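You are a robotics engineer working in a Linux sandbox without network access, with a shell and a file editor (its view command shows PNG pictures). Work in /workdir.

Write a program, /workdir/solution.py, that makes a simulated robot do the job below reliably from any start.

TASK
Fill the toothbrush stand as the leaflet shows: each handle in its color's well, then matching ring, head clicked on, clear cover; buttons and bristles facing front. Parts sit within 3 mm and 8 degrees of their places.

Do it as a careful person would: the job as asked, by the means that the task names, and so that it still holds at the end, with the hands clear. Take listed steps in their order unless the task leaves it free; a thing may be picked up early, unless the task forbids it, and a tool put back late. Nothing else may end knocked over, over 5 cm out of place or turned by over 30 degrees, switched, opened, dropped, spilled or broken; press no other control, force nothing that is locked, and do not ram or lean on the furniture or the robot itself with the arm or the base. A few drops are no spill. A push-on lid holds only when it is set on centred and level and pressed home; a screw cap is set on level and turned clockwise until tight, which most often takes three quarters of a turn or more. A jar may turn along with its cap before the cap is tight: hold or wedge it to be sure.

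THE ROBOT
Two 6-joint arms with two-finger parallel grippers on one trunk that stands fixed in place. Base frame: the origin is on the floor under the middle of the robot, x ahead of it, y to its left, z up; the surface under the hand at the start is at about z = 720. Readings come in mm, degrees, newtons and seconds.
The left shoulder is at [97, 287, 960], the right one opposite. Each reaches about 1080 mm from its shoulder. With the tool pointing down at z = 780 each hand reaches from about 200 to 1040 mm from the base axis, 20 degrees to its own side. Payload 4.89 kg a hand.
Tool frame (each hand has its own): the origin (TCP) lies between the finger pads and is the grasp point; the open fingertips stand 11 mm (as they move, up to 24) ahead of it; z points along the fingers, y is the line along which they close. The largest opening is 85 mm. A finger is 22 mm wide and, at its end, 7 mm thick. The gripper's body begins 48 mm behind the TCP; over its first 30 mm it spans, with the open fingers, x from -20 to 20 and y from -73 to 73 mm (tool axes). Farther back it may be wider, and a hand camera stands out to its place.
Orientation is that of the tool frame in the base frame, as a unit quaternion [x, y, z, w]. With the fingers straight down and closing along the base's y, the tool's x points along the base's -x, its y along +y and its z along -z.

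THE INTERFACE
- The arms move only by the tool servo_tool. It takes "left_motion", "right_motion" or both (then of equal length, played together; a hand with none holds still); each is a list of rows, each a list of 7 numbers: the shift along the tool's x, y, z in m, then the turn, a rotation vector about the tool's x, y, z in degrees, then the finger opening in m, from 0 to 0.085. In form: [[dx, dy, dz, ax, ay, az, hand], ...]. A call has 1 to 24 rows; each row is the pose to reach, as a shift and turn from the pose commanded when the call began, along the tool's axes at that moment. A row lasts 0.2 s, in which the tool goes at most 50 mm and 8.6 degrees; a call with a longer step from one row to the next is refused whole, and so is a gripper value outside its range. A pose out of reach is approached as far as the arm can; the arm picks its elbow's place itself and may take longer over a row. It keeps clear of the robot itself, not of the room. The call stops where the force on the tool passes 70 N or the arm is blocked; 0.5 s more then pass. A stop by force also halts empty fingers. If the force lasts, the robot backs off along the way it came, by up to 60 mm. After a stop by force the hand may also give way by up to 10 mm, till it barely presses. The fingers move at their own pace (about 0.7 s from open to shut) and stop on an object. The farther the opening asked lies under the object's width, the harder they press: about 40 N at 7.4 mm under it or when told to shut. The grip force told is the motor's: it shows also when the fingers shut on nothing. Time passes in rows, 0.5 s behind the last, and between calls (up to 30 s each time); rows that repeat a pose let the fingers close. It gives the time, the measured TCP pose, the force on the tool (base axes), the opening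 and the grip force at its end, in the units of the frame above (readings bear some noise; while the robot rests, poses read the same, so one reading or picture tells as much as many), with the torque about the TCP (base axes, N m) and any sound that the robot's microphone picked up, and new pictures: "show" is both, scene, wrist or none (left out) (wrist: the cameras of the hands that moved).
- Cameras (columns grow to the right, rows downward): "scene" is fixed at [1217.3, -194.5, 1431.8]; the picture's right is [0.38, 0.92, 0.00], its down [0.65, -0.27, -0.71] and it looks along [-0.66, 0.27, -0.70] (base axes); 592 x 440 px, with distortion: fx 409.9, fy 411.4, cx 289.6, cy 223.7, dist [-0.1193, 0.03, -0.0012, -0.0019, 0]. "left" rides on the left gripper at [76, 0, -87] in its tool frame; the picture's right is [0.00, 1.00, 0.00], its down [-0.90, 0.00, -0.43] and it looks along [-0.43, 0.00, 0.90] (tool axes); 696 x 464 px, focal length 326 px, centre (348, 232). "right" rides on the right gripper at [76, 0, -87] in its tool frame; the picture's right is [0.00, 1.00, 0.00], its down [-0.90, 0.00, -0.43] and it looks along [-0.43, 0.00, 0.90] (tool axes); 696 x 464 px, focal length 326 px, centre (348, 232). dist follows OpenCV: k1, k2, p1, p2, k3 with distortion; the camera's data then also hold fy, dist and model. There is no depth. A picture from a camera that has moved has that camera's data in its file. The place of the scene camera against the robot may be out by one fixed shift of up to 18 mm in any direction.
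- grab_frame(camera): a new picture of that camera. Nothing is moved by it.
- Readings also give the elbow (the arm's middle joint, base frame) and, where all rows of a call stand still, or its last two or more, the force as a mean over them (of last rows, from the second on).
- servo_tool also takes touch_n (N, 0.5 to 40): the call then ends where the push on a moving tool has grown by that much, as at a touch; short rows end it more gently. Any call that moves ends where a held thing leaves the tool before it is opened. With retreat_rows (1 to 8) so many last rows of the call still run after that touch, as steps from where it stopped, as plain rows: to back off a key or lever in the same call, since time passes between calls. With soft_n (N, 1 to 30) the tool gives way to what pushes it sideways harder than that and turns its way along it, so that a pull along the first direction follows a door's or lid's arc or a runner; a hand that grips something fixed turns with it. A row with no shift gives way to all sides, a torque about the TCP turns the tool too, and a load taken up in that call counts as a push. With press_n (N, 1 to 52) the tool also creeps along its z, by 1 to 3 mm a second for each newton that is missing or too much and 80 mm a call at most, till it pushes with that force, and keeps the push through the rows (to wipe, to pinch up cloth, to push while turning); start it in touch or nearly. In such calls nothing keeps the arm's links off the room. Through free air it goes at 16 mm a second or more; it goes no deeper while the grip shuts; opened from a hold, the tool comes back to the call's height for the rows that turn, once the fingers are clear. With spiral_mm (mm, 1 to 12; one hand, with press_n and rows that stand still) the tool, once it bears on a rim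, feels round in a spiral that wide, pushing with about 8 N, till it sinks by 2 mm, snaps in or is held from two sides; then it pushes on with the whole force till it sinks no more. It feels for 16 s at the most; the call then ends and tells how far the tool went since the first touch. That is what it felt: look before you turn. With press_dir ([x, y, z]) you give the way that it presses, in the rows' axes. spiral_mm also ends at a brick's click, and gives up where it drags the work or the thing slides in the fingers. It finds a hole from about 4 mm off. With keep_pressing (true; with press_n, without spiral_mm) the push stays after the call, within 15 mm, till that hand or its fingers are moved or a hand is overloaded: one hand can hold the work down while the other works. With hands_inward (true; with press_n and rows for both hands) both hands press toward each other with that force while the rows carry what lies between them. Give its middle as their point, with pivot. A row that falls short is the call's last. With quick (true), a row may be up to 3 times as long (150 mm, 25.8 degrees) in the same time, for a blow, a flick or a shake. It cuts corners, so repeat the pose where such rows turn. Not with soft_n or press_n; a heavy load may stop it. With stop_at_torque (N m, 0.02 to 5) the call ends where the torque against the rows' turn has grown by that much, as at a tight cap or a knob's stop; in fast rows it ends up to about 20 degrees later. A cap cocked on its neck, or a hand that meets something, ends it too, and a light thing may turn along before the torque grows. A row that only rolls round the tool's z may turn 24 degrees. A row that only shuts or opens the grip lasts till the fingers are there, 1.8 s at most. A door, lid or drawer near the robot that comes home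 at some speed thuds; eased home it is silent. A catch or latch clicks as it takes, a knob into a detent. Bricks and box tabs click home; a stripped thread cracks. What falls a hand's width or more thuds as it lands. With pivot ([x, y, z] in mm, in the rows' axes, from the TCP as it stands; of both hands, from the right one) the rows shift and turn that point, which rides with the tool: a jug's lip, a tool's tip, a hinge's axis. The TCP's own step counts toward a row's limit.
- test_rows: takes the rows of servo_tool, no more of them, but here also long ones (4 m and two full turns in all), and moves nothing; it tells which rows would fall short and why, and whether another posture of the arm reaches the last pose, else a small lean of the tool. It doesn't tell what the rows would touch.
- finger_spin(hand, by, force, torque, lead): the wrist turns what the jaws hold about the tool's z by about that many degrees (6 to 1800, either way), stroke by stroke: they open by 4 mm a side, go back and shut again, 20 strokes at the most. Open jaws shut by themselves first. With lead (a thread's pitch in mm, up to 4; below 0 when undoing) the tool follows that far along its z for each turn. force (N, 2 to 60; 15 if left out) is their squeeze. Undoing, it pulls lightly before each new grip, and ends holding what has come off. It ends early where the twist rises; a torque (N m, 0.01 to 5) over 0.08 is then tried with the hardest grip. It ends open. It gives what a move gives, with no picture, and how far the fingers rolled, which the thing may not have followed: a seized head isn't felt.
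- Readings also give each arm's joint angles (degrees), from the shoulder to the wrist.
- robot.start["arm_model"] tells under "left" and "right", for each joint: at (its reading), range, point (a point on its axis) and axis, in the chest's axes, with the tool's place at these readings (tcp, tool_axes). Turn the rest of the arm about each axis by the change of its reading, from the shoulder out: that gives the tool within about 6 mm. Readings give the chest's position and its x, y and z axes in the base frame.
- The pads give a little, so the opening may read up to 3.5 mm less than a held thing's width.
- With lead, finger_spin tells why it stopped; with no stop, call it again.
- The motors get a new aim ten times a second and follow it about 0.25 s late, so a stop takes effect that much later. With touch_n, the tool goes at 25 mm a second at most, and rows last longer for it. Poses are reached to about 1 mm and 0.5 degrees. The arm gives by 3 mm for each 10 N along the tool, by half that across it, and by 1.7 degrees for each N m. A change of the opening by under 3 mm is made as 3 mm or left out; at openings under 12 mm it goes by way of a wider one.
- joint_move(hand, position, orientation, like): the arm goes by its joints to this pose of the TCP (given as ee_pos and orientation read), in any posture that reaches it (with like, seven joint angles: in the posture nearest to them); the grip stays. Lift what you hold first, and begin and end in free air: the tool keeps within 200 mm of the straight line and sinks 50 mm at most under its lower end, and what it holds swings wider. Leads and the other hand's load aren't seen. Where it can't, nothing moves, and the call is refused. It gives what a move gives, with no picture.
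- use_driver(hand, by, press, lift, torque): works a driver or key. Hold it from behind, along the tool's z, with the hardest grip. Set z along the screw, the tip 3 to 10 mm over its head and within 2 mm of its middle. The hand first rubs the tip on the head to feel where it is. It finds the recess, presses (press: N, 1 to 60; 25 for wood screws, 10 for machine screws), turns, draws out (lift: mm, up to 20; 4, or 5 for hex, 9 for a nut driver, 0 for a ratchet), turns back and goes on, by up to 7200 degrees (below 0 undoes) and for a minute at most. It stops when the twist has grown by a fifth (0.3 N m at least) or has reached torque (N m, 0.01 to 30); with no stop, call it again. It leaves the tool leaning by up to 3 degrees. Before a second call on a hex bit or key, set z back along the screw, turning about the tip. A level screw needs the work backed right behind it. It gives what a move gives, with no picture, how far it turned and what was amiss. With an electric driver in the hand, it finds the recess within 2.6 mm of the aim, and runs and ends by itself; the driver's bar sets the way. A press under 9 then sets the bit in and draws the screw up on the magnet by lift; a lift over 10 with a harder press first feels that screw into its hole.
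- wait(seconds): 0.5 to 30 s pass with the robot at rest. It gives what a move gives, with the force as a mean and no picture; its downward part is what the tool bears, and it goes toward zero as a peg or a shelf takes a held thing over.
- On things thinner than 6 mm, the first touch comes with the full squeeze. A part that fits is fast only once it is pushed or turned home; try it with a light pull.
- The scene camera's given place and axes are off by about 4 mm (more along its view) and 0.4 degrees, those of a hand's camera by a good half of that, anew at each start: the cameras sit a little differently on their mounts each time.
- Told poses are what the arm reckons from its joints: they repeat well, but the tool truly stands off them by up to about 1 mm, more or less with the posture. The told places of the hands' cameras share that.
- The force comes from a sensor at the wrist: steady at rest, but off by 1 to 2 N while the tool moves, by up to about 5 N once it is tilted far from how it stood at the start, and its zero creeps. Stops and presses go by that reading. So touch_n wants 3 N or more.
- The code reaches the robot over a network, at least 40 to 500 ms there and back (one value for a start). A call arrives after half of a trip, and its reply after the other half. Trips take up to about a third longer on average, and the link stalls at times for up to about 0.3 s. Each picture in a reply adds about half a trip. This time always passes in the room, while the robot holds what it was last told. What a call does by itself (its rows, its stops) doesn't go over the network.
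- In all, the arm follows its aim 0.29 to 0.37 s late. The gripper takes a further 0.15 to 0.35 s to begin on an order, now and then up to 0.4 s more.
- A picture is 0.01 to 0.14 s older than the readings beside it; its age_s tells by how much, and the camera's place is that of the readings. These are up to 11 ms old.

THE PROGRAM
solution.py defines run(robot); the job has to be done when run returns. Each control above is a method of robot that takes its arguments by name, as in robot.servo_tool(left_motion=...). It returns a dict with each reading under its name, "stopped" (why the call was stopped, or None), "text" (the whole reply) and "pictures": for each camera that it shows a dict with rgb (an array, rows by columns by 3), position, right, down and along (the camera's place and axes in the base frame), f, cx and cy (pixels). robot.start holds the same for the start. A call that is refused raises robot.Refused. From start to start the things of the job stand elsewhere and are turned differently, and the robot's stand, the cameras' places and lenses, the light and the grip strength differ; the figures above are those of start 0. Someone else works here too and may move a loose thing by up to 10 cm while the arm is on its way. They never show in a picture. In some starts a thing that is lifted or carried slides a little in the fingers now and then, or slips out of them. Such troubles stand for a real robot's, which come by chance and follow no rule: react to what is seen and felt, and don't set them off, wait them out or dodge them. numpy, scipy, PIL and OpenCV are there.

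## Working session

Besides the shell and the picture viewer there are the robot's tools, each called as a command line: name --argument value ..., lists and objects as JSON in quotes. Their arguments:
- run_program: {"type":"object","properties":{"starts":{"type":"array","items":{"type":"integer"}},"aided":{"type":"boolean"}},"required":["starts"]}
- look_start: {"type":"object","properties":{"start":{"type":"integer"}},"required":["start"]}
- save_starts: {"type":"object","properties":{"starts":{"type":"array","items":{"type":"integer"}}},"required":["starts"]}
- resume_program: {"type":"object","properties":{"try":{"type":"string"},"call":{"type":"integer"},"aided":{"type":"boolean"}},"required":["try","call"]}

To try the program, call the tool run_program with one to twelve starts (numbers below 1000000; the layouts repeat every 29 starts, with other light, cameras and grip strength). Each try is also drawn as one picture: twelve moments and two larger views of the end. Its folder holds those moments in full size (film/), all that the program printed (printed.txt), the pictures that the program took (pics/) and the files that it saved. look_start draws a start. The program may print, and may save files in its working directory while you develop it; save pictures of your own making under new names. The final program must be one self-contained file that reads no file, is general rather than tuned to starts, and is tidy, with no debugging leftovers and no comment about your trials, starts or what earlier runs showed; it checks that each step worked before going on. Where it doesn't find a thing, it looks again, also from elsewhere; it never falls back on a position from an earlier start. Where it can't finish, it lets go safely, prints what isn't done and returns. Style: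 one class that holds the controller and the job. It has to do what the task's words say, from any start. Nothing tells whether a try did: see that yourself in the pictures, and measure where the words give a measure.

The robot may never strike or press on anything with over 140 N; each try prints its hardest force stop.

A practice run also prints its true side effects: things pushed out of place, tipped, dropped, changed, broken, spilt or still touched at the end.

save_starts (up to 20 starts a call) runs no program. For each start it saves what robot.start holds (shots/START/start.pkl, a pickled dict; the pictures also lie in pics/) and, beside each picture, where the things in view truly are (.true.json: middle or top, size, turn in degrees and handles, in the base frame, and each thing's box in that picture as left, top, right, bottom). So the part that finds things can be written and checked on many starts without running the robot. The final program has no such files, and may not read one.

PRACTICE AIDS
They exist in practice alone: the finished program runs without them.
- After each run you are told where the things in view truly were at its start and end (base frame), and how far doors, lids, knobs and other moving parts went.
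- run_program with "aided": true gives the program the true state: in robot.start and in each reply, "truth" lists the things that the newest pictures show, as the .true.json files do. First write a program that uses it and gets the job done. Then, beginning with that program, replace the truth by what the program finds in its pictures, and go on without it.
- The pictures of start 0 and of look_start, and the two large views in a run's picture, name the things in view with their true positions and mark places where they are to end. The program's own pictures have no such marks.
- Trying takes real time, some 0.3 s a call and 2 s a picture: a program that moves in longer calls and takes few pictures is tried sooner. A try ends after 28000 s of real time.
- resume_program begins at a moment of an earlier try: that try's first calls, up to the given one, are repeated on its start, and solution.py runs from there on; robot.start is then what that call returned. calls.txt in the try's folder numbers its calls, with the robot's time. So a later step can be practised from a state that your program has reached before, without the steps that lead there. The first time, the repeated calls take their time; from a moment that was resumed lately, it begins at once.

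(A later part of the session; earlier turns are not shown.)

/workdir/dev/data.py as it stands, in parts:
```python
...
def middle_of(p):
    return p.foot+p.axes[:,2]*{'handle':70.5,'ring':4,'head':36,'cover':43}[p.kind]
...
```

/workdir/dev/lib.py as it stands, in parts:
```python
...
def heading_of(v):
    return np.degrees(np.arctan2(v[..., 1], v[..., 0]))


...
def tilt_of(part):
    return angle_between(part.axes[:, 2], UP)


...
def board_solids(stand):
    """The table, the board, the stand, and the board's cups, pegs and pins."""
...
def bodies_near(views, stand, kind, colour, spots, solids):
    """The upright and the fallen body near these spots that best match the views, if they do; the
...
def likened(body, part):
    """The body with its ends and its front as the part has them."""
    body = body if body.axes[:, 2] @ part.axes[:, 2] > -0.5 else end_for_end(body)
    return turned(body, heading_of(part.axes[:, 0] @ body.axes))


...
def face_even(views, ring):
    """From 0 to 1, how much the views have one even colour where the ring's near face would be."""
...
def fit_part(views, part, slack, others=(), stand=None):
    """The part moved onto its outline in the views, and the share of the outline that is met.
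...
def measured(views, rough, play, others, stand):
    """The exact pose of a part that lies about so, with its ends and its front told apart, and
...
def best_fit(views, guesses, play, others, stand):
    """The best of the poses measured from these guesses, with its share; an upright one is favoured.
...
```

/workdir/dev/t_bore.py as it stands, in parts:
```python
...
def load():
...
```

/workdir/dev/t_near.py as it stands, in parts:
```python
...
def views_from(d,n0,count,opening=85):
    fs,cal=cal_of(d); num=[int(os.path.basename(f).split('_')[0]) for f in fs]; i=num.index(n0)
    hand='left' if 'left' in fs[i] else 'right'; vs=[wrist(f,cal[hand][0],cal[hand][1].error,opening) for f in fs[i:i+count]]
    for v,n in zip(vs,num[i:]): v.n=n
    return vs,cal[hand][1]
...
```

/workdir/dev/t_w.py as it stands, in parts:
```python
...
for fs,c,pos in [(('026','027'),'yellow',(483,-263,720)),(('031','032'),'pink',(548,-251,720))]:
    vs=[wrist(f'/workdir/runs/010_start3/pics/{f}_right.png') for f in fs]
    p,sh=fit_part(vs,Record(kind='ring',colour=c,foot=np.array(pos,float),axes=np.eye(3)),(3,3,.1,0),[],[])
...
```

View /workdir/pics/m.png

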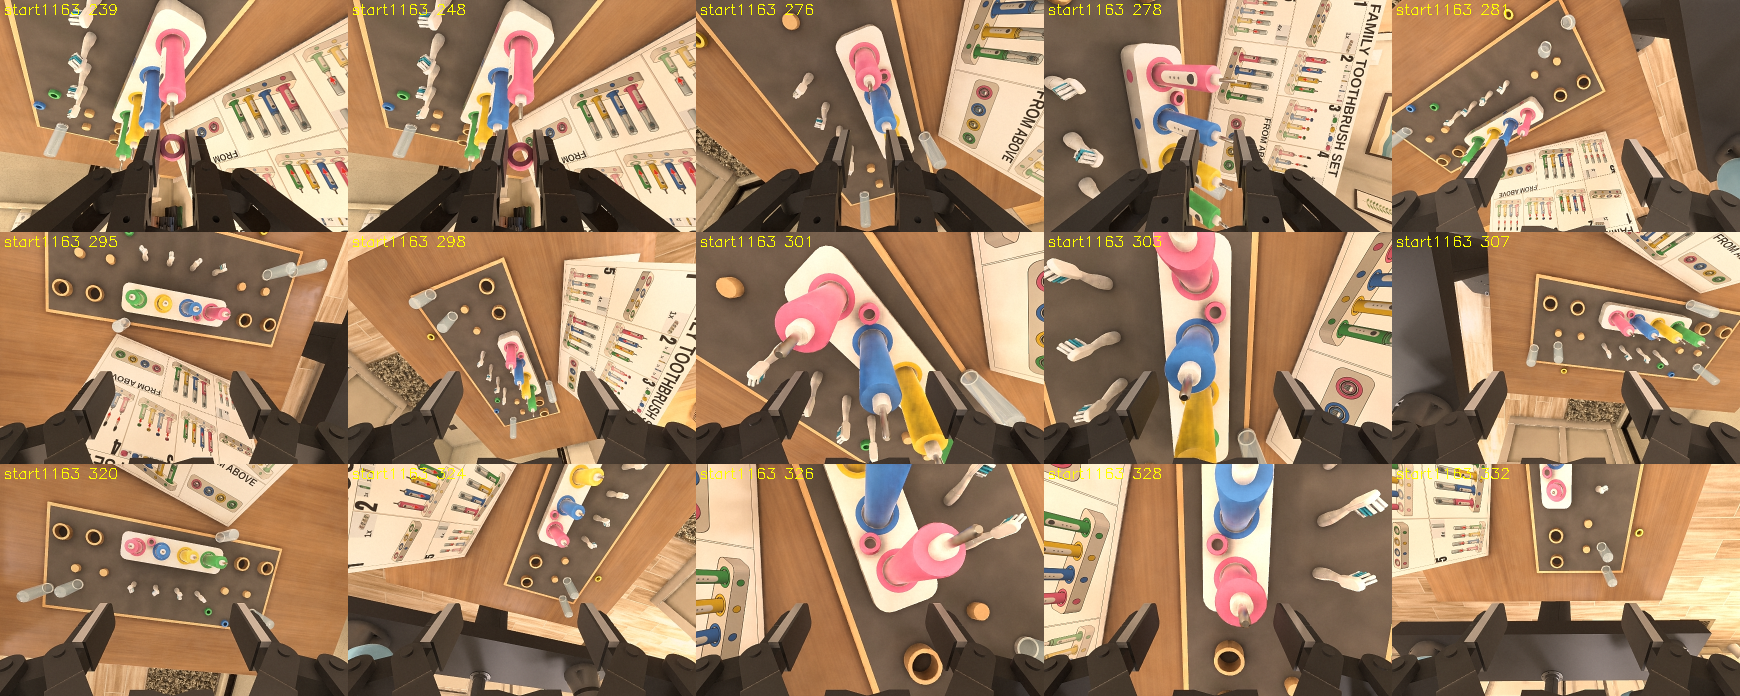

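```bash
cd /workdir && cat src/30_parts.py src/40_grips.py
```

```text
# ---------------------------------------------------------------- finding things

def climb(score, guesses, spread, rounds=9):
    """The row of values with the highest score, by a shrinking search round the best guesses."""
    noise = np.random.default_rng(0)
    for count in range(rounds + 1):
        scores = score(guesses)
        best = guesses[np.argsort(-scores)[:max(2, 24 - 5 * count)]]
        guesses = np.vstack([best, np.repeat(best, 480 // len(best), axis=0)])
        guesses[len(best):] += noise.normal(size=guesses[len(best):].shape) * spread * 0.72 ** count
    return best[0], scores.max()


def seen_share(views, masks, points):
    """For each mask (one image a view), how much of it the views have at these points."""
    total, count = 0.0, 1.0
    for view, mask in zip(views, masks):
        pixels = project(view, points)
        free = sample(view.free, pixels)
        total, count = total + sample(mask, pixels) * free, count + free
    return total / count


def find_leaflet(views, stand):
    """The leaflet that leans behind the board, as a solid."""
    lean = np.radians(LEAFLET_LEAN)
    rim = [(x, 0.0, 0.0, -1.0) for x in np.linspace(-200, 200, 13)]
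    rim += [(side * LEAFLET_WIDTH / 2, up, side, 0.0) for side in (-1, 1) for up in range(10, 200, 30)]
    rim, paper = np.array(rim), [mask_of(view, "paper") for view in views]

    def frames(values):
        across, back = level(values[:, 2]), level(values[:, 2] + 90)
        slope = np.sin(lean) * back + np.cos(lean) * UP
        feet = np.column_stack([values[:, :2], np.full(len(values), TABLE)])
        return stand.origin + feet @ stand.axes.T, stand.axes @ np.stack([across, slope], -1)

    def score(values):
        feet, axes = frames(values)
        inside, outside = (
            seen_share(views, paper, feet[:, None] + np.vstack(
                [rim[:, :2] + side * gap * rim[:, 2:] for gap in (4, 12, 30)]) @ axes.transpose(0, 2, 1))
            for side in (-1, 1))
        return (inside - outside).mean(1)

    guesses = np.array(list(product(range(-300, 301, 40), range(100, 321, 20), range(-32, 33, 8))), float)
    best, plain = climb(score, guesses, np.array([20.0, 10.0, 4.0]))
    (foot,), (axes,) = frames(best[None])
    axes = np.column_stack([axes, np.cross(*axes.T)])
    half = np.array([LEAFLET_WIDTH / 2 + 2, LEAFLET_LENGTH / 2, 95])
    return box(foot + axes @ (0, half[1], 1.5 - half[2]), axes, half) if plain > 0.15 else None


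def likeness(views, kind, look, middles, axes):
    """How well bodies of this kind, with these middles and axes, match the views."""
    length, radius = BODIES[kind]
    along, around = np.array([(s, t) for s in (-0.9, -0.45, 0, 0.45, 0.9) for t in (90, -90)]
                             + [(s, t + 90 - 90 * s) for s in (-1, 1) for t in (-50, 0, 50)]).T
    spine = middles[:, None] + (along * length / 2)[:, None] * axes[:, None]
    total, count = 0.0, 0.0
    for view in views:
        sight = unit(middles - view.position)
        side = unit(np.cross(axes, sight) + 1e-7)
        lengthwise = np.cos(np.radians(around))[:, None] * np.cross(sight, side)[:, None]
        sideways = np.sin(np.radians(around))[:, None] * side[:, None]
        rim = spine + radius * (abs(dot(axes, sight))[:, None, None] * lengthwise + sideways)
        margins = max(1, radius / 8) * np.array([-1.6, -3.4, 2.2, 5.0])[:, None, None, None]
        pixels = project(view, rim + margins * (lengthwise + sideways))
        mask, free = sample(mask_of(view, look), pixels), sample(view.free, pixels).min(0)
        total += dot(mask[:2].mean(0) * (1 - 0.75 * mask[2:].mean(0)), free) / len(along)
        count += free.mean(1)
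    return total / (count + 0.8)


def bristles_seen(views, places):
    """From 0 to 1, how plainly the views have a head's teal bristles about these places."""
    points = places[..., None, :] + 4.5 * np.vstack([np.eye(3), -np.eye(3), np.zeros(3)])
    return ramp(seen_share(views, [mask_of(view, "teal") for view in views], points).max(-1), 0.02, 0.2)


def support_under(stand, points):
    """The height of the table, the mat, the stand's top or a well's floor under these points."""
    x, y, _ = np.moveaxis((points - stand.origin) @ stand.axes, -1, 0)
    in_well = np.hypot(abs(abs(x) - 62) - 31, y) < 8
    on_stand = (abs(x) < 134) & (abs(y) < 34)
    on_board = (abs(x - BOARD_MIDDLE[0]) < BOARD_HALF[0]) & (abs(y - BOARD_MIDDLE[1]) < BOARD_HALF[1])
    return stand.origin[2] + np.select([in_well, on_stand, on_board], [WELL_FLOOR, 0, MAT], TABLE)


def height_over(stand, kind, middles, axes):
    """How far bodies with these middles and axes float over what lies under their lowest point."""
    length, radius = BODIES[kind]
    rise = axes[..., 2:]
    lowest = middles - np.sign(rise) * axes * length / 2 - radius * unit(UP - rise * axes)
    return lowest[..., 2] - support_under(stand, np.where(abs(rise) > 0.95, middles, lowest))


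def bodies_near(views, stand, kind, colour, spots, solids):
    """The upright and the fallen body near these spots that best match the views, if they do; the
    likelier one first."""
    length, radius = BODIES[kind]

    def rested(values):
        middles, axes = values[:, :3] * (1, 1, 0), unit(values[:, 3:])
        middles[:, 2] = values[:, 2] - height_over(stand, kind, middles, axes)
        return middles, axes

    def score(values):
        middles, axes = rested(values)
        room = least_gap(middles[:, None], np.array([min(length / 2, radius) - 3]), solids, 1)
        match = (room > 0) * likeness(views, kind, colour or kind, middles, axes)
        if fallen:
            match *= abs(axes[:, 2]) < 0.96
        if fallen and kind == "head":
            match *= 0.3 + 0.7 * bristles_seen(views, middles + np.multiply.outer((-24, 24), axes)).max(0)
        return match - abs(values[:, 2]) / 100

    found = []
    slants = np.vstack([level(np.arange(0, 180, 15.0)), unit(level(np.arange(0, 360, 20.0)) + 0.7 * UP)])
    for fallen, leans, shifts, sway in ((False, [UP], (0,), 0.0), (True, slants, (-0.25, 0, 0.25), 0.09)):
        guesses = np.array([[*(spot + shift * length * lean)[:2], 0, *lean]
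                            for spot, lean, shift in product(spots, leans, shifts)])
        best, match = climb(score, guesses, np.r_[[4 + length * sway] * 2, 20 * sway, [1.5 * sway] * 3])
        (middle,), (axis,) = rested(best[None])
        axis = axis * np.copysign(1, axis[2])
        if match > LEAST_MATCH and not (fallen and axis[2] > 0.94):
            found.append((match - 0.02 * fallen,
                          Record(kind=kind, colour=colour, foot=middle - axis * length / 2, axes=frame_of(axis))))
    return [part for _, part in sorted(found, key=lambda each: -each[0])]


def find_parts(views, stand, wanted, known, solids):
    """Searches the space over the table for parts of these kinds and colours. What the solids, the
    known parts and each part found take up or hide is left out of the further search."""
    xs, ys = np.arange(-480, 481, VOXEL), np.arange(-380, 341, VOXEL)
    places = np.stack([grid_of(stand, xs, ys, TABLE + up) for up in np.arange(4, 110, VOXEL)], 2)
    votes, found, taken = {}, [], []
    for look in {colour or kind for kind, colour in wanted}:
        wider = np.ones((17, 17) if look == "head" else (41, 41), np.uint8)
        narrow = [cv2.morphologyEx(mask_of(view, look), cv2.MORPH_TOPHAT, wider) for view in views]
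        votes[look] = seen_share(views, narrow, places)

    def leave_out(parts, solids=()):
        for view, part in product(views, parts):
            shade(view, part, view.free, 0)
        for solid in [*solids, *solids_of(*parts)]:
            gap = 7.0 if solid.round else 1.0
            near = (abs(places - solid.middle) < abs(solid.axes) @ solid.half + gap).all(-1)
            near[near] = distance_to(solid, places[near]) < gap
            for vote in votes.values():
                vote[near] = 0
            taken.append(solid)

    leave_out(known, solids)
    for kind, colour in wanted:
        (length, radius), vote = BODIES[kind], votes[colour or kind]
        crowd = ndimage.gaussian_filter(vote ** 3, (radius + length / 8) / 2.5 / VOXEL)
        spots = places[tuple(peaks_of(crowd * (vote > 0.15), 40, 4).T)]
        bodies = bodies_near(views, stand, kind, colour, spots, taken) if len(spots) else []
        if bodies:
            part, share = best_fit(views, bodies, 0, [], stand)
            part = part if share > FAIR else bodies[0]
            found.append(part)
            leave_out([part])
    return found


# ---------------------------------------------------------------- choosing a grip

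def spread_for(kind):
    """The opening with which the fingers go round a part."""
    return KINDS[kind].width + 15


def setting_steps(goal):
    """The heights and openings that the hand goes through when it sets a part at this goal."""
    kind, top = KINDS[goal.kind], goal.entry + 25
    low = (7.0 if goal.well else 2.5) * (goal.kind == "ring")
    return [(low, kind.width, False), (top, kind.width, False)] + [
        (low + height, kind.width + 7, True) for height in (0, 0.25 * top, 0.6 * top, max(top, kind.lift))]


def way_costs(hand, part, positions, axes, steps, fixed, loose):
    """What speaks against each grip, given in the part's frame, on the upright way to the part.

    steps are heights over the grip, each with the opening there and whether the part is clear
    of the fingers. A grip that is out of reach or meets something costs infinitely much, and one
    like a grip that has gone wrong before costs more.
    """
    positions, axes = part.foot + positions @ part.axes.T, part.axes @ axes
    lean = angle_between(axes[..., 2], -UP)
    costs, room = np.where(lean < 63, 0.3 * lean + 0.006 * lean ** 2, np.inf), np.full(len(axes), 12.0)
    for position, orientation in hand.mishaps:
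        costs += MISHAP_COST * ((np.linalg.norm(positions - position, axis=1) < 25)
                                & (np.sum(axes * orientation, axis=(1, 2)) > 2.8))
    for height, opening, apart in steps:
        alive = np.flatnonzero(np.isfinite(costs))
        if len(alive) == 0:
            break
        joints = arm_joints(hand.base, hand.inward, positions[alive] + height * UP, axes[alive])
        balls = hand_balls(opening)
        room[alive] = np.minimum(room[alive], clearance(hand, joints, balls, loose, 12))
        gaps = clearance(hand, joints, balls, fixed + (solids_of(part) if apart else []), 0)
        costs[alive] += np.where((gaps < 0) | (room[alive] < 0), np.inf, 0.005 * abs(joints[:, 5]))
    return costs + 0.3 * (12 - np.maximum(room, 0)) ** 2


def best_plan(hand, part, goal, fixed, loose, worst):
    """The cheapest way for the hand to take the part and set it at the goal; None if none is
    cheaper than worst. The goal is turned about its axis if it is free to, or has to be."""
    kind, best = KINDS[part.kind], None
    slanted = [each.axes[2] for each in (part, goal) if abs(each.axes[2, 2]) < 0.98]
    headings = np.arange(0, 360, 15.0) + (heading_of(slanted[0]) if slanted else SHANK_FLAT * (part.kind == "head"))
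    askew = 90 - abs(abs(wrap(headings)) - 90)
    true = np.diag((abs(askew - SHANK_FLAT) < 4) | (part.kind != "head"))
    turn_costs = np.zeros(true.shape)
    if part.kind in FRONTED:
        turn_costs += (np.interp(askew, *zip(*kind.askew.items())) + 12 * (abs(wrap(headings)) < 90))[:, None]
        turn_costs += WRONG_TURN_COST * (~true * bool(goal.well) + (tilt_of(goal) > 45) * (1 - np.eye(len(true))))
    spread, tip = spread_for(part.kind), fingertip(kind.width)
    taking = [(0, kind.width, False)] + [(kind.lift * share, spread, True) for share in (1, 0, 0.2, 0.5)]
    for (a, spot), (b, depth), shift in product(enumerate(kind.spots), enumerate(kind.depths), kind.shifts):
        for tilt in sorted(np.arange(-180, 180, 7.5), key=lambda t: abs(abs(t) - tilt_of(goal))):
            base = 10 * a + 12 * b + 1.5 * abs(shift)
            least = [abs(abs(tilt) - tilt_of(each)) for each in (part, goal)]
            if max(least) > 62 or base + sum(0.3 * t + 0.006 * t * t for t in least) > worst:
                continue
            axes = pointing(headings, tilt)
            positions = spot * UP + axes @ (shift, 0, depth - tip)
            takes = way_costs(hand, part, positions, axes, taking, fixed, loose)
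            if takes.min() + base > worst:
                continue
            sets = way_costs(hand, goal, positions, axes, setting_steps(goal), fixed, loose)
            costs = base + takes[:, None] + sets + turn_costs
            i, j = np.unravel_index(np.argmin(costs), costs.shape)
            if costs[i, j] < worst:
                worst = costs[i, j]
                best = Record(hand=hand, goal=turned(goal, headings[j] - headings[i]), cost=worst,
                              position=positions[i], axes=axes[i], true=true[i, j])
    return best
```

```bash
cd /workdir/dev && python - <<'E'
from data import *
d='/workdir/runs/027_start1163/pics/'
ims=[]
for n in ('223','225','229','239','248','396'):
    f=d+n+'_right.png'; im=cv2.imread(f); c=json.load(open(f.replace('.png','.json')))
    print(n,np.round(c['position'],1),np.round(c['along'],3),np.round(c['right'],3))
    im=cv2.resize(im[130:400,213:483],(540,540),interpolation=cv2.INTER_CUBIC); cv2.putText(im,n,(3,20),0,.7,(0,255,255),2); ims.append(im)
cv2.imwrite('/workdir/pics/m.png',np.vstack([np.hstack(ims[:3]),np.hstack(ims[3:])]))
E
sed -n 185,205p ../runs/027_start1163/calls.txt | cut -c1-150
```

```text
223 [ 490.8 -224.3  879.5] [ 0.43  0.01 -0.9 ] [-0.8   0.47 -0.37]
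225 [ 489.9 -369.4  827.9] [ 0.52  0.68 -0.52] [-0.25  0.7   0.66]
229 [ 496.7 -321.5  915.1] [ 0.1   0.38 -0.92] [ 0.97 -0.26  0.  ]
239 [476.3 -97.1 962.3] [ 0.72  0.39 -0.57] [-0.48  0.88 -0.  ]
248 [475.1 -97.9 962.2] [ 0.72  0.39 -0.57] [-0.48  0.88 -0.  ]
396 [ 575.7  -56.1 1017.7] [ 0.41  0.11 -0.91] [-0.26  0.97  0.  ]
185 386.9 s servo_tool
186 387.0 s grab_frame
187 391.5 s servo_tool
188 391.6 s grab_frame
189 393.6 s servo_tool
190 398.3 s servo_tool
191 398.4 s grab_frame
192 401.5 s servo_tool
193 402.6 s servo_tool
194 403.8 s servo_tool
195 405.5 s servo_tool
196 407.1 s servo_tool
197 408.4 s servo_tool
198 412.8 s servo_tool
199 414.9 s servo_tool
200 415.0 s grab_frame
201 416.9 s servo_tool
202 418.0 s servo_tool
203 419.1 s servo_tool
204 420.3 s servo_tool
205 421.4 s servo_tool
```

View /workdir/pics/m.png

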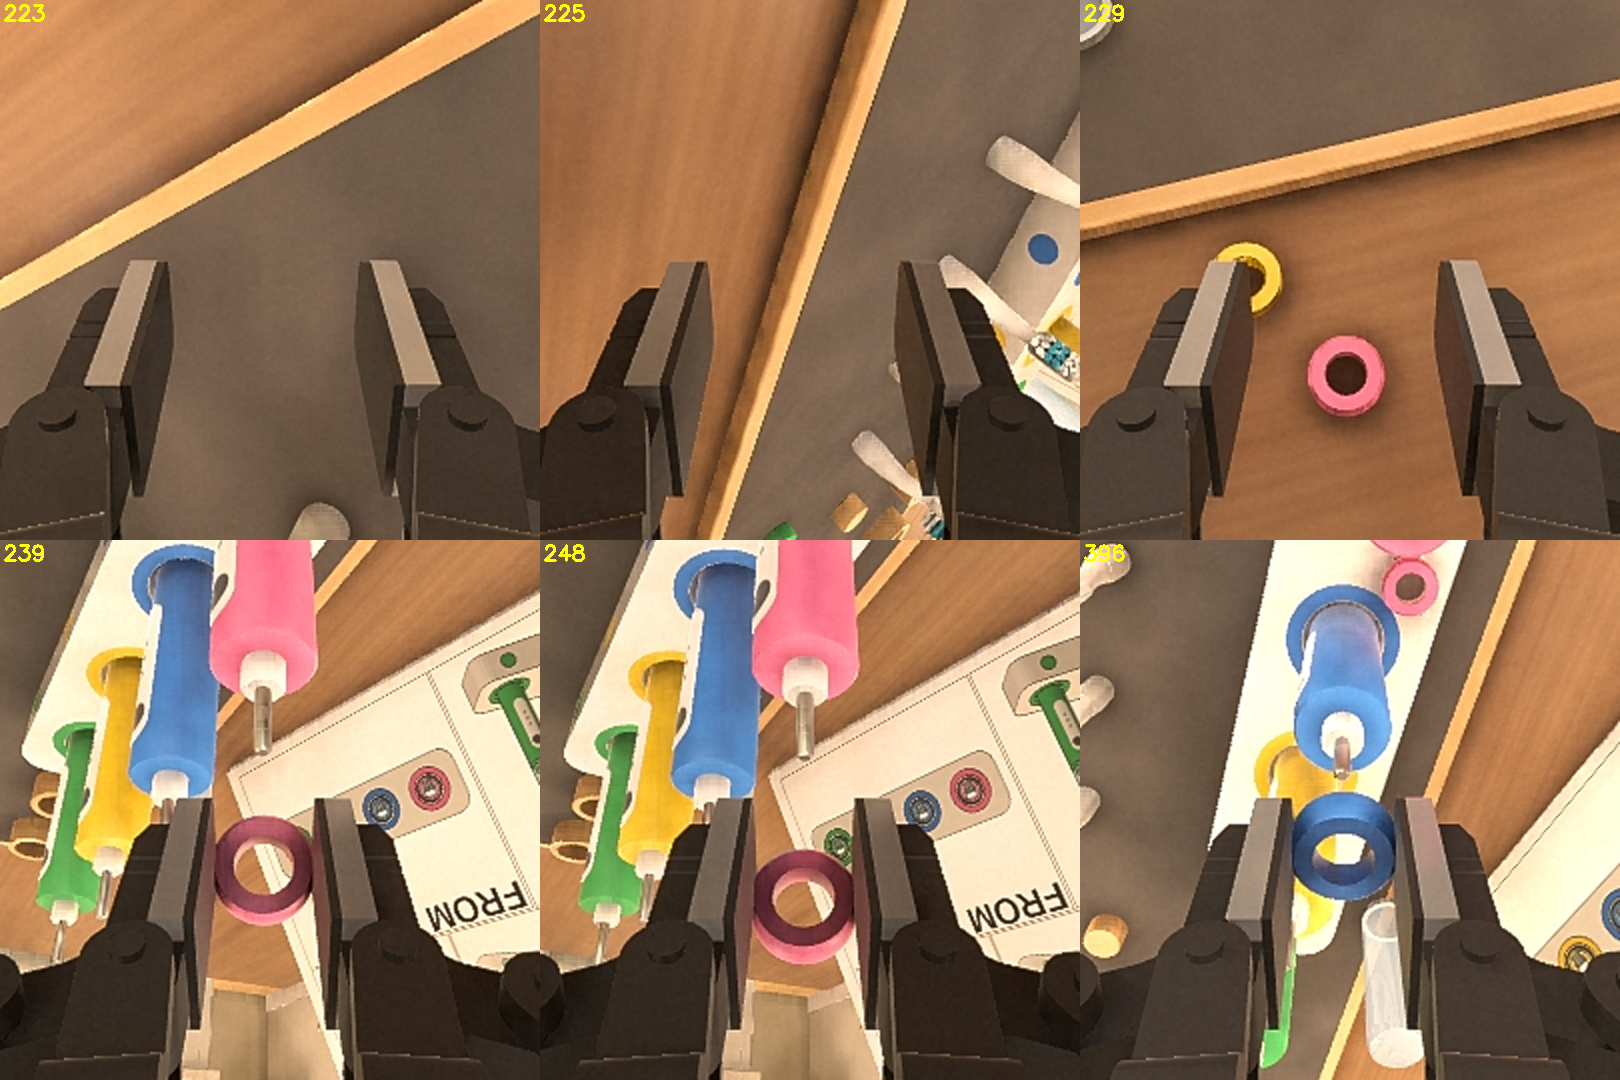

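```bash
cd /workdir/dev && cat t_face3.py; cat t_near.py | head -60; python - <<'E'
from data import *
d='/workdir/runs/027_start1163/pics/'
ims=[]
for n in ('211','213','216','218','221','223','225','229'):
    f=d+n+'_right.png'; im=cv2.imread(f); c=json.load(open(f.replace('.png','.json')))
    print(n,np.round(c['position'],1),np.round(c['along'],3),np.round(c['right'],3))
    im=cv2.resize(im[40:300,218:478],(430,430),interpolation=cv2.INTER_CUBIC); cv2.putText(im,n,(3,20),0,.7,(0,255,255),2); ims.append(im)
cv2.imwrite('/workdir/pics/m.png',np.vstack([np.hstack(ims[:4]),np.hstack(ims[4:])]))
E
```

```text
from t_near import *
import importlib.util
sp=importlib.util.spec_from_file_location('old','/workdir/dev/good_019.py'); old=importlib.util.module_from_spec(sp); sp.loader.exec_module(old)
bad=[0,0]; n=0; T=0
for d,t,files,(tones,S) in pickle.load(open('face.pkl','rb')):
    vs=[wrist(f,tones,S.error,35.5) for f in files]; c=t['name'].split()[0]; mid=np.array(t['centre'],float)
    bodies=bodies_near(vs,S,'ring',c,mid+[(x,y,0) for x,y in product(range(-21,22,7),repeat=2)],board_solids(S))
    if not bodies: continue
    t0=time.time(); res=[old.best_fit(vs,bodies,0,[],S),best_fit(vs,bodies,0,[],S)]; T+=time.time()-t0; n+=1
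    if res[0][1]<0.5 and res[1][1]<0.5: continue
    oks=[abs(tilt_of(p)-t['tilt'])<9 for p,_ in res]
    for i in (0,1): bad[i]+=not oks[i]
    if not all(oks) or 10<t['tilt']<170: print(d[-12:],os.path.basename(files[0])[:5],c,t['tilt'],*['| T%.0f@%.0f s%.2f d%.1f'%(tilt_of(p),heading_of(p.axes[:,2]),s,np.linalg.norm(middle_of(p)-mid)) for p,s in res])
print(bad,n,T/n)
from data import *
def cal_of(d):
    s=start_of(d); st=true_stand(s); fs=sorted(survey_files(d),key=lambda f:int(os.path.basename(f).split('_')[0])); cal={}
    for hand in ('left','right'):
        vs=[wrist(f) for f in [f for f in fs if hand in f][:6]]; tones=tones_of(vs,st)
        for v in vs: balance(v,tones)
        cal[hand]=(tones,fit_stand(vs,st,(20,20,0,5),MOUNTING_SLACK))
    return fs,cal
def views_from(d,n0,count,opening=85):
    fs,cal=cal_of(d); num=[int(os.path.basename(f).split('_')[0]) for f in fs]; i=num.index(n0)
    hand='left' if 'left' in fs[i] else 'right'; vs=[wrist(f,cal[hand][0],cal[hand][1].error,opening) for f in fs[i:i+count]]
    for v,n in zip(vs,num[i:]): v.n=n
    return vs,cal[hand][1]
if __name__=='__main__':
  for name,ns in (('021_start299',(71,354)),('022_start509',(69,325)),('022_start515',(72,247)),('023_start926',(68,281)),('019_start118',(68,306,417)),('019_start164',(70,383)),('019_start151',(67,335))):
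    d=glob.glob(f'/workdir/runs/{name}')[0]
    for n in ns:
        vs,S=views_from(d,n,7); ps=find_parts(vs,S,[('ring',c) for c in COLOURS]+[('head',None)]*4*(name=='019_start118' or name=='019_start164'),[],board_solids(S))
        print(name,n,' '.join(f'{p.colour or p.kind}{np.round(middle_of(p)).astype(int).tolist()}T{tilt_of(p):.0f}' for p in ps))
211 [ 685.1 -159.4  953.9] [ 0.56  0.65 -0.52] [-0.61  0.74  0.27]
213 [ 859.1 -159.7  954.7] [-0.55  0.66 -0.52] [-0.61 -0.74 -0.28]
216 [ 490.1 -221.9  880.6] [ 0.43  0.01 -0.9 ] [-0.8   0.46 -0.37]
218 [ 489.9 -368.8  827.8] [ 0.52  0.68 -0.52] [-0.26  0.7   0.67]
221 [ 547.  -326.   887.6] [ 0.    0.43 -0.9 ] [-1.    0.01  0.  ]
223 [ 490.8 -224.3  879.5] [ 0.43  0.01 -0.9 ] [-0.8   0.47 -0.37]
225 [ 489.9 -369.4  827.9] [ 0.52  0.68 -0.52] [-0.25  0.7   0.66]
229 [ 496.7 -321.5  915.1] [ 0.1   0.38 -0.92] [ 0.97 -0.26  0.  ]
```

View /workdir/pics/m.png

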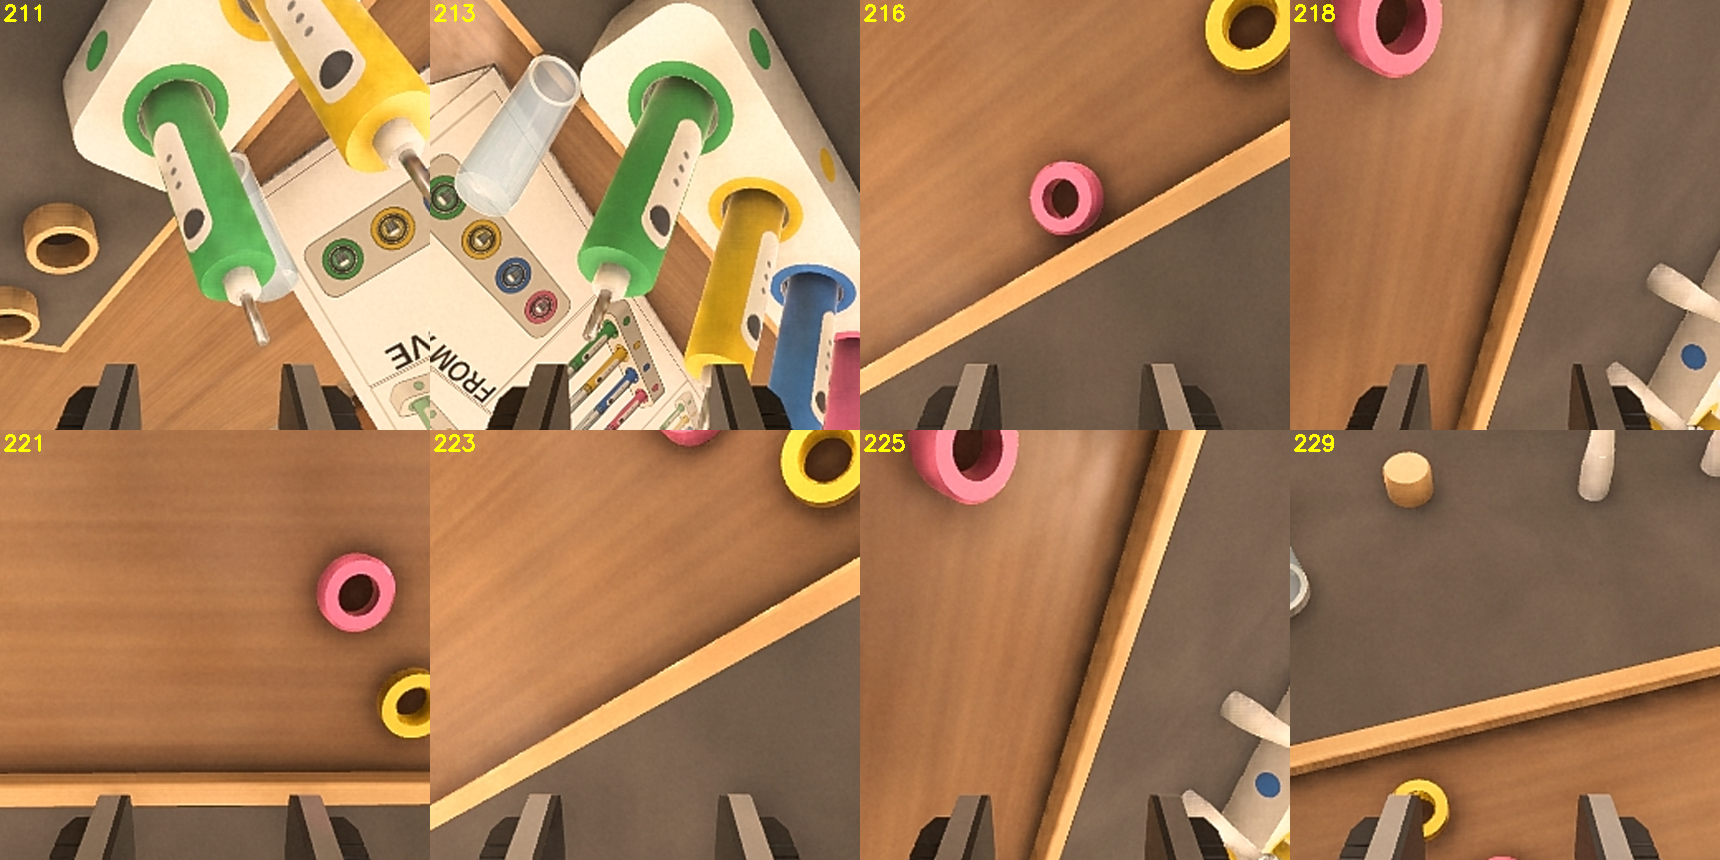

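```bash
cd /workdir/dev && cat > t_1163.py <<'E'
from t_near import *
d='/workdir/runs/027_start1163'
def desc(p,s): return '%s T%.0f@%.0f s%.2f'%(np.round(middle_of(p),1),tilt_of(p),heading_of(p.axes[:,2]),s)
part=Record(kind='ring',colour='pink',foot=np.array([548,-251,720.]),axes=np.eye(3))
for n in (216,223):
    vs,S=views_from(d,n,2,35.5 if n==223 else 34)
    spots = part.foot + part.axes[:, 2] * 4 + [(x, y, 0) for x, y in product(range(-21, 22, 7), repeat=2)]
    bodies=bodies_near(vs,S,'ring','pink',spots,board_solids(S))
    print(n,[desc(b,0) for b in bodies])
    gs=[part]+[likened(b,part) for b in bodies]
    for g in gs: 
        p,s=measured(vs,g,0,[],S); print('   ',desc(p,s),'even %.2f'%face_even(vs,p))
    part,s=best_fit(vs,gs,0,[],S); print(' best',desc(part,s))
v,S=views_from(d,229,1,35.5)
print('grip look',desc(*fit_part(v,part,(0.5,0.05,0.02,0.1),[],S)))
v,S=views_from(d,221,1,35.5)
E
python t_1163.py
```

```text
216 ['[ 545.8 -250.   724. ] T0@0 s0.00', '[ 546.5 -250.4  730.7] T55@160 s0.00']
    [ 547.8 -251.4  724. ] T0@53 s0.50 even 0.59
    [ 547.8 -251.4  724. ] T0@59 s0.50 even 0.59
    [ 544.9 -249.8  730.6] T53@157 s0.52 even 0.20
 best [ 547.8 -251.4  724. ] T0@59 s0.50
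223 ['[ 504.9 -297.3  729.1] T89@-79 s0.00']
    [ 547.8 -251.4  724. ] T0@59 s0.00 even 0.46
    [ 504.5 -297.8  725.8] T74@-95 s0.83 even 0.40
 best [ 504.9 -296.2  726.5] T15@-17 s0.86
grip look [ 504.9 -295.6  726.5] T15@-17 s0.96
```

```bash
cd /workdir/dev && cat data.py && sed -n 1,214p ../src/20_views.py
```

```text
import sys,pickle,json,time,glob,os,re; sys.path.insert(0,'/workdir/dev')
from lib import *
np.set_printoptions(precision=2,suppress=True,linewidth=220)
CAMAX=np.array([[0,1,0],[-0.903,0,-0.4297],[-0.4297,0,0.903]]).T
def pic(f):
    c=json.load(open(f.replace('.png','.json'))); c['rgb']=cv2.imread(f)[...,::-1].copy(); return c
def truth(s):
    th={}
    for ss in (s%29,s%29+29):
      for c in ['scene','left','right']:
        f=f'/workdir/shots/{ss}/pics/000_{c}.true.json'
        if os.path.exists(f):
          for t in json.load(open(f))['things']: th[(t['name'],tuple(t['centre']))]=t
    return list(th.values())
def kind_of(t):
    return next((k for k in ('handle','ring','head','cover','leaflet') if k in t['name']),None)
def true_stand(s):
    g=[t for t in truth(s) if t['name']=='green sonic handle'][0]
    yaw=g['yaw']+55; o=np.array(g['centre'])+turn(yaw*UP)@[275,-5,0]
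    return stand_at([o[0],o[1],766,yaw])
def wrist(f,white=PLAIN_TONES,error=None,opening=85):
    v=view_of(pic(f),white)
    A=Rotation.from_matrix(v.told_axes@CAMAX.T).as_matrix(); v.tool=(v.told_position-A@CAMERA_PLACE,A)
    if error is not None: remount(v,error)
    hide_hand(v,opening); return v
def survey_files(d):
    return [f for f in sorted(glob.glob(d+'/pics/*t.png')) if '/000_' not in f]
def start_of(d): return int(re.search(r'start(\d+)',d).group(1))
SURVEYS=sorted(glob.glob('/workdir/runs/01[12]_start*'),key=start_of)
def load_survey(d,files=None):
    s=start_of(d); views=[wrist(f) for f in files or survey_files(d)]
    tones=tones_of(views,true_stand(s))
    for v in views: balance(v,tones)
    return s,views,fit_stand(views,true_stand(s),(20,20,0,5),MOUNTING_SLACK)
def middle_of(p):
    return p.foot+p.axes[:,2]*{'handle':70.5,'ring':4,'head':36,'cover':43}[p.kind]
def match(p,th):
    c=[t for t in th if kind_of(t)==p.kind and (not p.colour or t['name'].startswith(p.colour))]
    return min(c,key=lambda t:np.linalg.norm(t['centre']-middle_of(p))) if c else None
WANTED=[('handle',c) for c in COLOURS]+[('cover',None)]*4+[('head',None)]*4+[('ring',c) for c in COLOURS]
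HALF={'handle':71.0,'ring':4,'head':36,'cover':43}
class Run:
    def __init__(s,name):
        s.d=glob.glob(f'/workdir/runs/{name}*')[0]; s.calls=pickle.load(open(s.d+'/calls.pkl','rb')); s.cal={}
        s.shots=[n for n,c in enumerate(s.calls) if c[0]=='grab_frame']
        if os.path.exists(s.d+'/hands.pkl'):
            s.cal={n:(st,t) for n,st,t in pickle.load(open(s.d+'/hands.pkl','rb')) if st}; return
        for hand in ('left','right'):
            ns=[n for n in s.shots if s.calls[n][1]['camera']==hand][:5]
            vs=[s.view(n) for n in ns]; st=spot_stand(vs,0.06) if len(vs)>2 else None
            if st:
                tones=tones_of(vs,st)
                for v in vs: balance(v,tones)
                st=fit_stand(vs,st,(20,20,20,10),(6,6,6,1.5,1.5,1.5))
                if st: s.cal[hand]=(st,tones)
    def state(s,n):
        return next(c[2] for c in s.calls[n::-1] if 'left_ee_pos' in c[2] and c[0]!='grab_frame')
    def file(s,n):
        fs=sorted((f for f in glob.glob(s.d+'/pics/*t.png') if '/000_' not in f),key=lambda f:int(os.path.basename(f).split('_')[0]))
        return fs[len(fs)-len(s.shots)+s.shots.index(n)]
    def view(s,n):
        hand=s.calls[n][1]['camera']; st,tones=s.cal.get(hand,(None,PLAIN_TONES)); r=s.state(n)
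        v=view_of({**s.calls[n][2]['pictures'][hand],'rgb':cv2.imread(s.file(n))[...,::-1].copy()},tones)
        if st: remount(v,st.error)
        v.tool=(np.array(r[hand+'_ee_pos'],float),Rotation.from_quat(r[hand+'_orientation']).as_matrix())
        hide_hand(v,r[hand+'_grip_width']); v.n=n; v.stand=st; v.hand=hand; v.opening=r[hand+'_grip_width']; return v
    def truth(s,n,kind,near=None,colour=None):
        c=[t for t in s.calls[n][2]['truth'] if kind_of(t)==kind and (not colour or t['name'].startswith(colour))]
        if not c: return None
        t=min(c,key=lambda t:np.linalg.norm(np.array(t['centre'])[:len(near)]-near)) if near is not None else c[0]
        A=turn((t['yaw']-90)*UP)@turn((t['tilt'] if t['tilt']>170 else 0,0,0))
        return Record(kind=kind,colour=t['name'].split()[0] if kind in('handle','ring') else None,foot=np.array(t['centre'],float)-HALF[kind]*A[:,2],axes=A,t=t)
def overlay(v,part,half=None,scale=4,mask=None,edges=True,solids=()):
    img=np.zeros_like(v.free); rims=shade(v,part,img); allp=np.vstack([p for _,p in rims])
    c=(allp.min(0)+allp.max(0))/2; half=half or int((allp.max(0)-allp.min(0)).max()/2+12)
    x0,y0=(c-half).astype(int)
    src=v.rgb if mask is None else np.repeat(mask_of(v,mask)[...,None]*255,3,-1)
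    M=np.float32([[scale,0,-x0*scale+(scale-1)/2],[0,scale,-y0*scale+(scale-1)/2]])
    im=cv2.warpAffine(np.uint8(src[...,::-1]),M,(int(2*half*scale),)*2,flags=cv2.INTER_CUBIC)
    T=lambda p:(p@M[:,:2].T+M[:,2])
    if edges is not None:
      for _,p in rims: cv2.polylines(im,[np.int32(T(p)*8)],False,(0,0,255),1,cv2.LINE_AA,3)
    if edges:
        e=outline_edges(v,part,np.zeros_like(v.free),list(solids),3)
        for p in T(e.pixels): cv2.circle(im,(int(p[0]),int(p[1])),1,(0,255,0),-1)
    cv2.putText(im,str(getattr(v,'n','')),(3,12),0,0.45,(0,255,255),1)
    return im
def save(ims,cols=4,size=None,name='/workdir/pics/m.png'):
    if size: ims=[cv2.resize(i,(size,size),interpolation=cv2.INTER_AREA) for i in ims]
    h=max(i.shape[0] for i in ims); w=max(i.shape[1] for i in ims); M=np.zeros(((len(ims)+cols-1)//cols*h,cols*w,3),np.uint8)
    for k,i in enumerate(ims): M[k//cols*h:k//cols*h+i.shape[0],k%cols*w:k%cols*w+i.shape[1]]=i
    cv2.imwrite(name,M)


# ---------------------------------------------------------------- pictures

def view_of(picture, tones=PLAIN_TONES):
    """A picture with its camera and its tints."""
    rgb = np.asarray(picture["rgb"], np.float32)
    axes = np.column_stack([picture[name] for name in ("right", "down", "along")])
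    view = Record(rgb=rgb, told_position=np.array(picture["position"], float),
                  told_axes=Rotation.from_matrix(axes).as_matrix(),
                  focal=np.array([picture["f"], picture.get("fy", picture["f"])], float),
                  centre=np.array([picture["cx"], picture["cy"]]) - 0.5,
                  dist=picture.get("dist"), free=np.ones(rgb.shape[:2], np.float32))
    remount(view, np.zeros(6))
    balance(view, tones)
    return view


def remount(view, error):
    """Corrects the camera's place by a shift and a turn in its own axes."""
    view.position = view.told_position + view.told_axes @ error[:3]
    view.axes = view.told_axes @ turn(error[3:])


def balance(view, tones):
    """Works out tints and brightness so that the mat's grey and burnt-out white are neutral."""
    grey, white = np.float32(tones)
    smooth = cv2.GaussianBlur(np.minimum(view.rgb / grey, min(white / grey)), (0, 0), 0.8)
    red, green, blue = np.moveaxis(np.log(smooth + 0.04), -1, 0)
    view.tint = np.stack([red - green, (red + green) / 2 - blue], -1)
    view.light, view.whiteness = smooth.mean(-1), (view.rgb / grey).min(-1)
    view.masks = {}


def project(view, points):
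    """The pixels of points; those behind the camera or far aside land outside the picture."""
    local = (points - view.position) @ view.axes
    flat = np.clip(local[..., :2] / np.maximum(local[..., 2:], 1e-6), -30, 30)
    if view.dist is not None:
        k1, k2, p1, p2, _ = view.dist
        x, y, r = flat[..., :1], flat[..., 1:], np.minimum(dot(flat, flat), 1.5)[..., None]
        flat = flat * (1 + k1 * r + k2 * r * r + 2 * p1 * y + 2 * p2 * x) + r * np.array([p2, p1])
    return view.centre + view.focal * flat


def hide_hand(view, opening):
    """Marks the pixels that the hand's own fingers cover."""
    balls = hand_balls(opening)
    rest = [(25, y, -68, 9, 0) for y in (-12, 0, 12)]
    rest += [(6, side * (opening / 2 + 12), z, 6, 0) for side in (-1, 1) for z in (-2, -12, -22)]
    balls = np.vstack([balls[balls[:, 2] > -90], rest])
    centres = view.tool[0] + balls[:, :3] @ view.tool[1].T
    sizes = view.focal[0] * (balls[:, 3] + 2) / ((centres - view.position) @ view.axes[:, 2])
    for pixel, size in zip(project(view, centres), sizes):
        if 0 < size < 150:
            cv2.circle(view.free, (int(pixel[0]), int(pixel[1])), int(size), 0, -1)


def sample(image, pixels):
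    """The image's values at these pixels; zero outside it."""
    flat = pixels.reshape(-1, 2).astype(np.float32)
    padded = np.resize(flat, (len(flat) // 1024 + 1, 1024, 2))
    values = cv2.remap(image, padded, None, cv2.INTER_LINEAR)
    return values.reshape(-1, *image.shape[2:])[:len(flat)].reshape(
        pixels.shape[:-1] + image.shape[2:])


def ramp(values, low, high):
    return np.clip((values - low) / (high - low), 0, 1)


def mask_of(view, look):
    """From 0 to 1, how much each pixel has the look of a colour or a material."""
    if look not in view.masks:
        red, yellow = view.tint[..., 0], view.tint[..., 1]
        strength = np.hypot(red, yellow)
        view.masks[look] = np.float32({
            "pink": lambda: ramp(red - 1.2 * np.maximum(yellow, 0), 0.08, 0.22),
            "blue": lambda: ramp(np.minimum(-yellow, red - 2 * yellow), 0.28, 0.42),
            "yellow": lambda: ramp(yellow - 1.5 * abs(red), 0.22, 0.42),
            "green": lambda: ramp(-red - abs(yellow), 0.08, 0.22),
            "teal": lambda: ramp(np.minimum(-red, -4 * yellow), 0.2, 0.45) * ramp(yellow - 1.35 * red, -0.02, 0.1),
            "paint": lambda: ramp(strength, 0.04, 0.12),
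            "paper": lambda: ramp(strength, 0.2, 0.12) * ramp(view.light, 0.75, 1.0),
            "head": lambda: ramp(red + yellow, 0.2, 0.1) * ramp(strength, 0.3, 0.2)
            * ramp(view.light, 1.1, 1.45),
            "brush": lambda: np.maximum(mask_of(view, "head"), mask_of(view, "teal")),
            "cover": lambda: ramp(-red - yellow, 0.07, 0.17) * ramp(strength, 0.55, 0.4)
            * ramp(abs(red - yellow), 0.25, 0.15) * ramp(view.light, 0.55, 0.8)}[look]())
    return view.masks[look]


def grid_of(frame, xs, ys, height):
    """Points of a level grid in a frame, with x along the first index."""
    local = np.stack(np.broadcast_arrays(xs[:, None], ys[None], height), -1)
    return frame.origin + local @ frame.axes.T


def peaks_of(score, count, apart):
    """The indices of the highest local maxima."""
    tops = np.argwhere((score == ndimage.maximum_filter(score, apart)) & (score > 0))
    return tops[np.argsort(-score[tuple(tops.T)])[:count]]


def edges_near(view, look, origin, axes, local, tangents, reach):
    """Where the view has the edges of a look, given as points and tangents in a frame.

    The look lies to the left of each tangent. An edge is a colour step at which the look ends.
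    """
    pixels, ahead = (project(view, origin + p @ axes.T) for p in (local, local + 0.1 * tangents))
    normals = unit(ahead - pixels)[:, ::-1] * (-1, 1)
    steps = np.arange(-reach - 2.0, reach + 2.1, 0.5)
    lines = pixels[:, None] + steps[:, None] * normals[:, None]
    colour, inside = sample(view.rgb, lines), sample(mask_of(view, look), lines)
    slope = np.linalg.norm(colour[:, 2:] - colour[:, :-2], axis=-1)
    drop = np.maximum(inside[:, :-8] - inside[:, 8:], 0)
    best = np.argmax(slope[:, 3:-3] * drop * np.exp(-(steps[4:-4] / reach) ** 2), axis=1)
    rows = np.arange(len(pixels))[:, None]
    around = best[:, None] + np.arange(7)
    weight = slope[rows, around] ** 2 + 1e-6
    offset = dot(weight, steps[1:-1][around]) / weight.sum(1)
    free = sample(view.free, lines[rows, best[:, None] + (0, 4, 8)]).min(1) > 0.99
    good = free & (drop[rows[:, 0], best] * ramp(slope[rows, around].max(1), 2, 12) > 0.25)
    return Record(view=view, local=local[good], pixels=(pixels + offset[:, None] * normals)[good],
                  normals=normals[good], expected=free.sum())


def fit_edges(pose_at, edges_at, slack, reaches):
    """Values that bring a model onto its edges, with the number and the share of edges met.

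    pose_at gives the model's origin and axes for a row of values, edges_at its edges in each
    view. The slack tells how far from zero each value is likely to lie.
    """
    def misses(shares):
        origin, axes = pose_at(shares[1:] * slack)
        return 0.4 * shares[0] + np.concatenate([
            dot(project(e.view, origin + e.local @ axes.T) - e.pixels, e.normals) for e in edges])

    shares, steps = np.zeros(len(slack) + 1), np.eye(len(slack) + 1)
    for reach in reaches:
        edges = edges_at(*pose_at(shares[1:] * slack), reach)
        for scale in (0.6, 0.3, 0.2):
            miss = misses(shares)
            slopes = np.array([misses(shares + 0.001 * step) - miss for step in steps]) / 0.001
            weighted = slopes / (1 + (miss / (scale * reach + 0.2)) ** 2)
            shares -= np.linalg.solve(weighted @ slopes.T + steps, weighted @ miss + shares)
    met = np.sum(abs(misses(shares)) < 1.2)
    return shares[1:] * slack, met, met / (sum(e.expected for e in edges) + 1)


# ---------------------------------------------------------------- the stand

def stand_at(values):
    return Record(origin=np.array(values[:3], float), axes=turn(values[3] * UP))


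def spot_stand(views, least):
    """The stand's place from the plainest row of its four colour bands, or None."""
    floor = stand_at([0, 0, ROUGH_TABLE - TABLE, 0])
    points = grid_of(floor, np.arange(200, 1200, 3.0), np.arange(-900, 900, 3.0), 0.0)
    radius = 3 * np.hypot(*np.mgrid[-11:12, -11:12])
    band, rest = (radius > 15.5) & (radius < 23), (radius < 11) | (abs(radius - 29) < 3)
    kernel = np.float32(band / band.sum() - rest / rest.sum())
    best, found = least, None
    for view in views:
        tint = cv2.GaussianBlur(sample(view.tint, project(view, points)), (0, 0), 0.7)
        scores = {colour: cv2.filter2D(np.float32(tint @ level(HUES[colour])[:2]), -1, kernel)
                  for colour in COLOURS}
        for first, last in product(peaks_of(scores["pink"], 12, 9), peaks_of(scores["green"], 12, 9)):
            if abs(3 * np.linalg.norm(last - first) - 186) < 14:
                wells = np.rint(np.linspace(first, last, 4)).astype(int)
                each = [scores[colour][i - 1:i + 2, j - 1:j + 2].max(initial=0)
                        for colour, (i, j) in zip(COLOURS, wells)]
                score = min(np.prod(each) ** 0.25, 3 * min(each))
                if score > best:
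                    a, b = points[tuple(first)], points[tuple(last)]
                    best, found = score, stand_at([*(a + b) / 2, heading_of(b - a)])
    return found


def fit_stand(views, stand, slack, mounting=None):
    """The stand moved onto its colour bands' edges, and the camera's mounting error; or None.

    The mounting error is fitted only if its slack is given.
    """
    outward = np.tile(level(np.arange(0, 360, 12.0)), (4, 1))
    local = BAND_RADIUS * outward + np.repeat(list(WELL_X.values()), 30)[:, None] * (1, 0, 0)

    def pose_at(values):
        for view in views if mounting else ():
            remount(view, values[4:])
        return stand.origin + values[:3], stand.axes @ turn(values[3] * UP)

    def edges_at(origin, axes, reach):
        return [edges_near(view, "paint", origin, axes, local, np.cross(UP, outward), reach)
                for view in views]

    values, met, share = fit_edges(pose_at, edges_at, np.array(slack + (mounting or ())), (8, 4, 2))
    origin, axes = pose_at(values)
    if met < 30 * len(views) or share < 0.35:
        return None
    return Record(origin=origin, axes=axes, error=values[4:])


def tones_of(views, stand):
    """The colours that the board's grey mat and the stand's white top have in these views."""
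    mat = grid_of(stand, np.arange(-300, 301, 20.0), np.arange(-180, -50, 15.0), MAT)
    top = grid_of(stand, np.arange(-62, 63, 62.0), np.arange(-24, 25, 6.0), 0.0)
    tones = []
    for points in (mat, top):
        seen = [(view, project(view, points)) for view in views]
        colours = [sample(view.rgb, pixels)[sample(view.free, pixels) > 0.99] for view, pixels in seen]
        tones.append(np.median(np.vstack(colours), axis=0) + 1)
    return np.array(tones)
```

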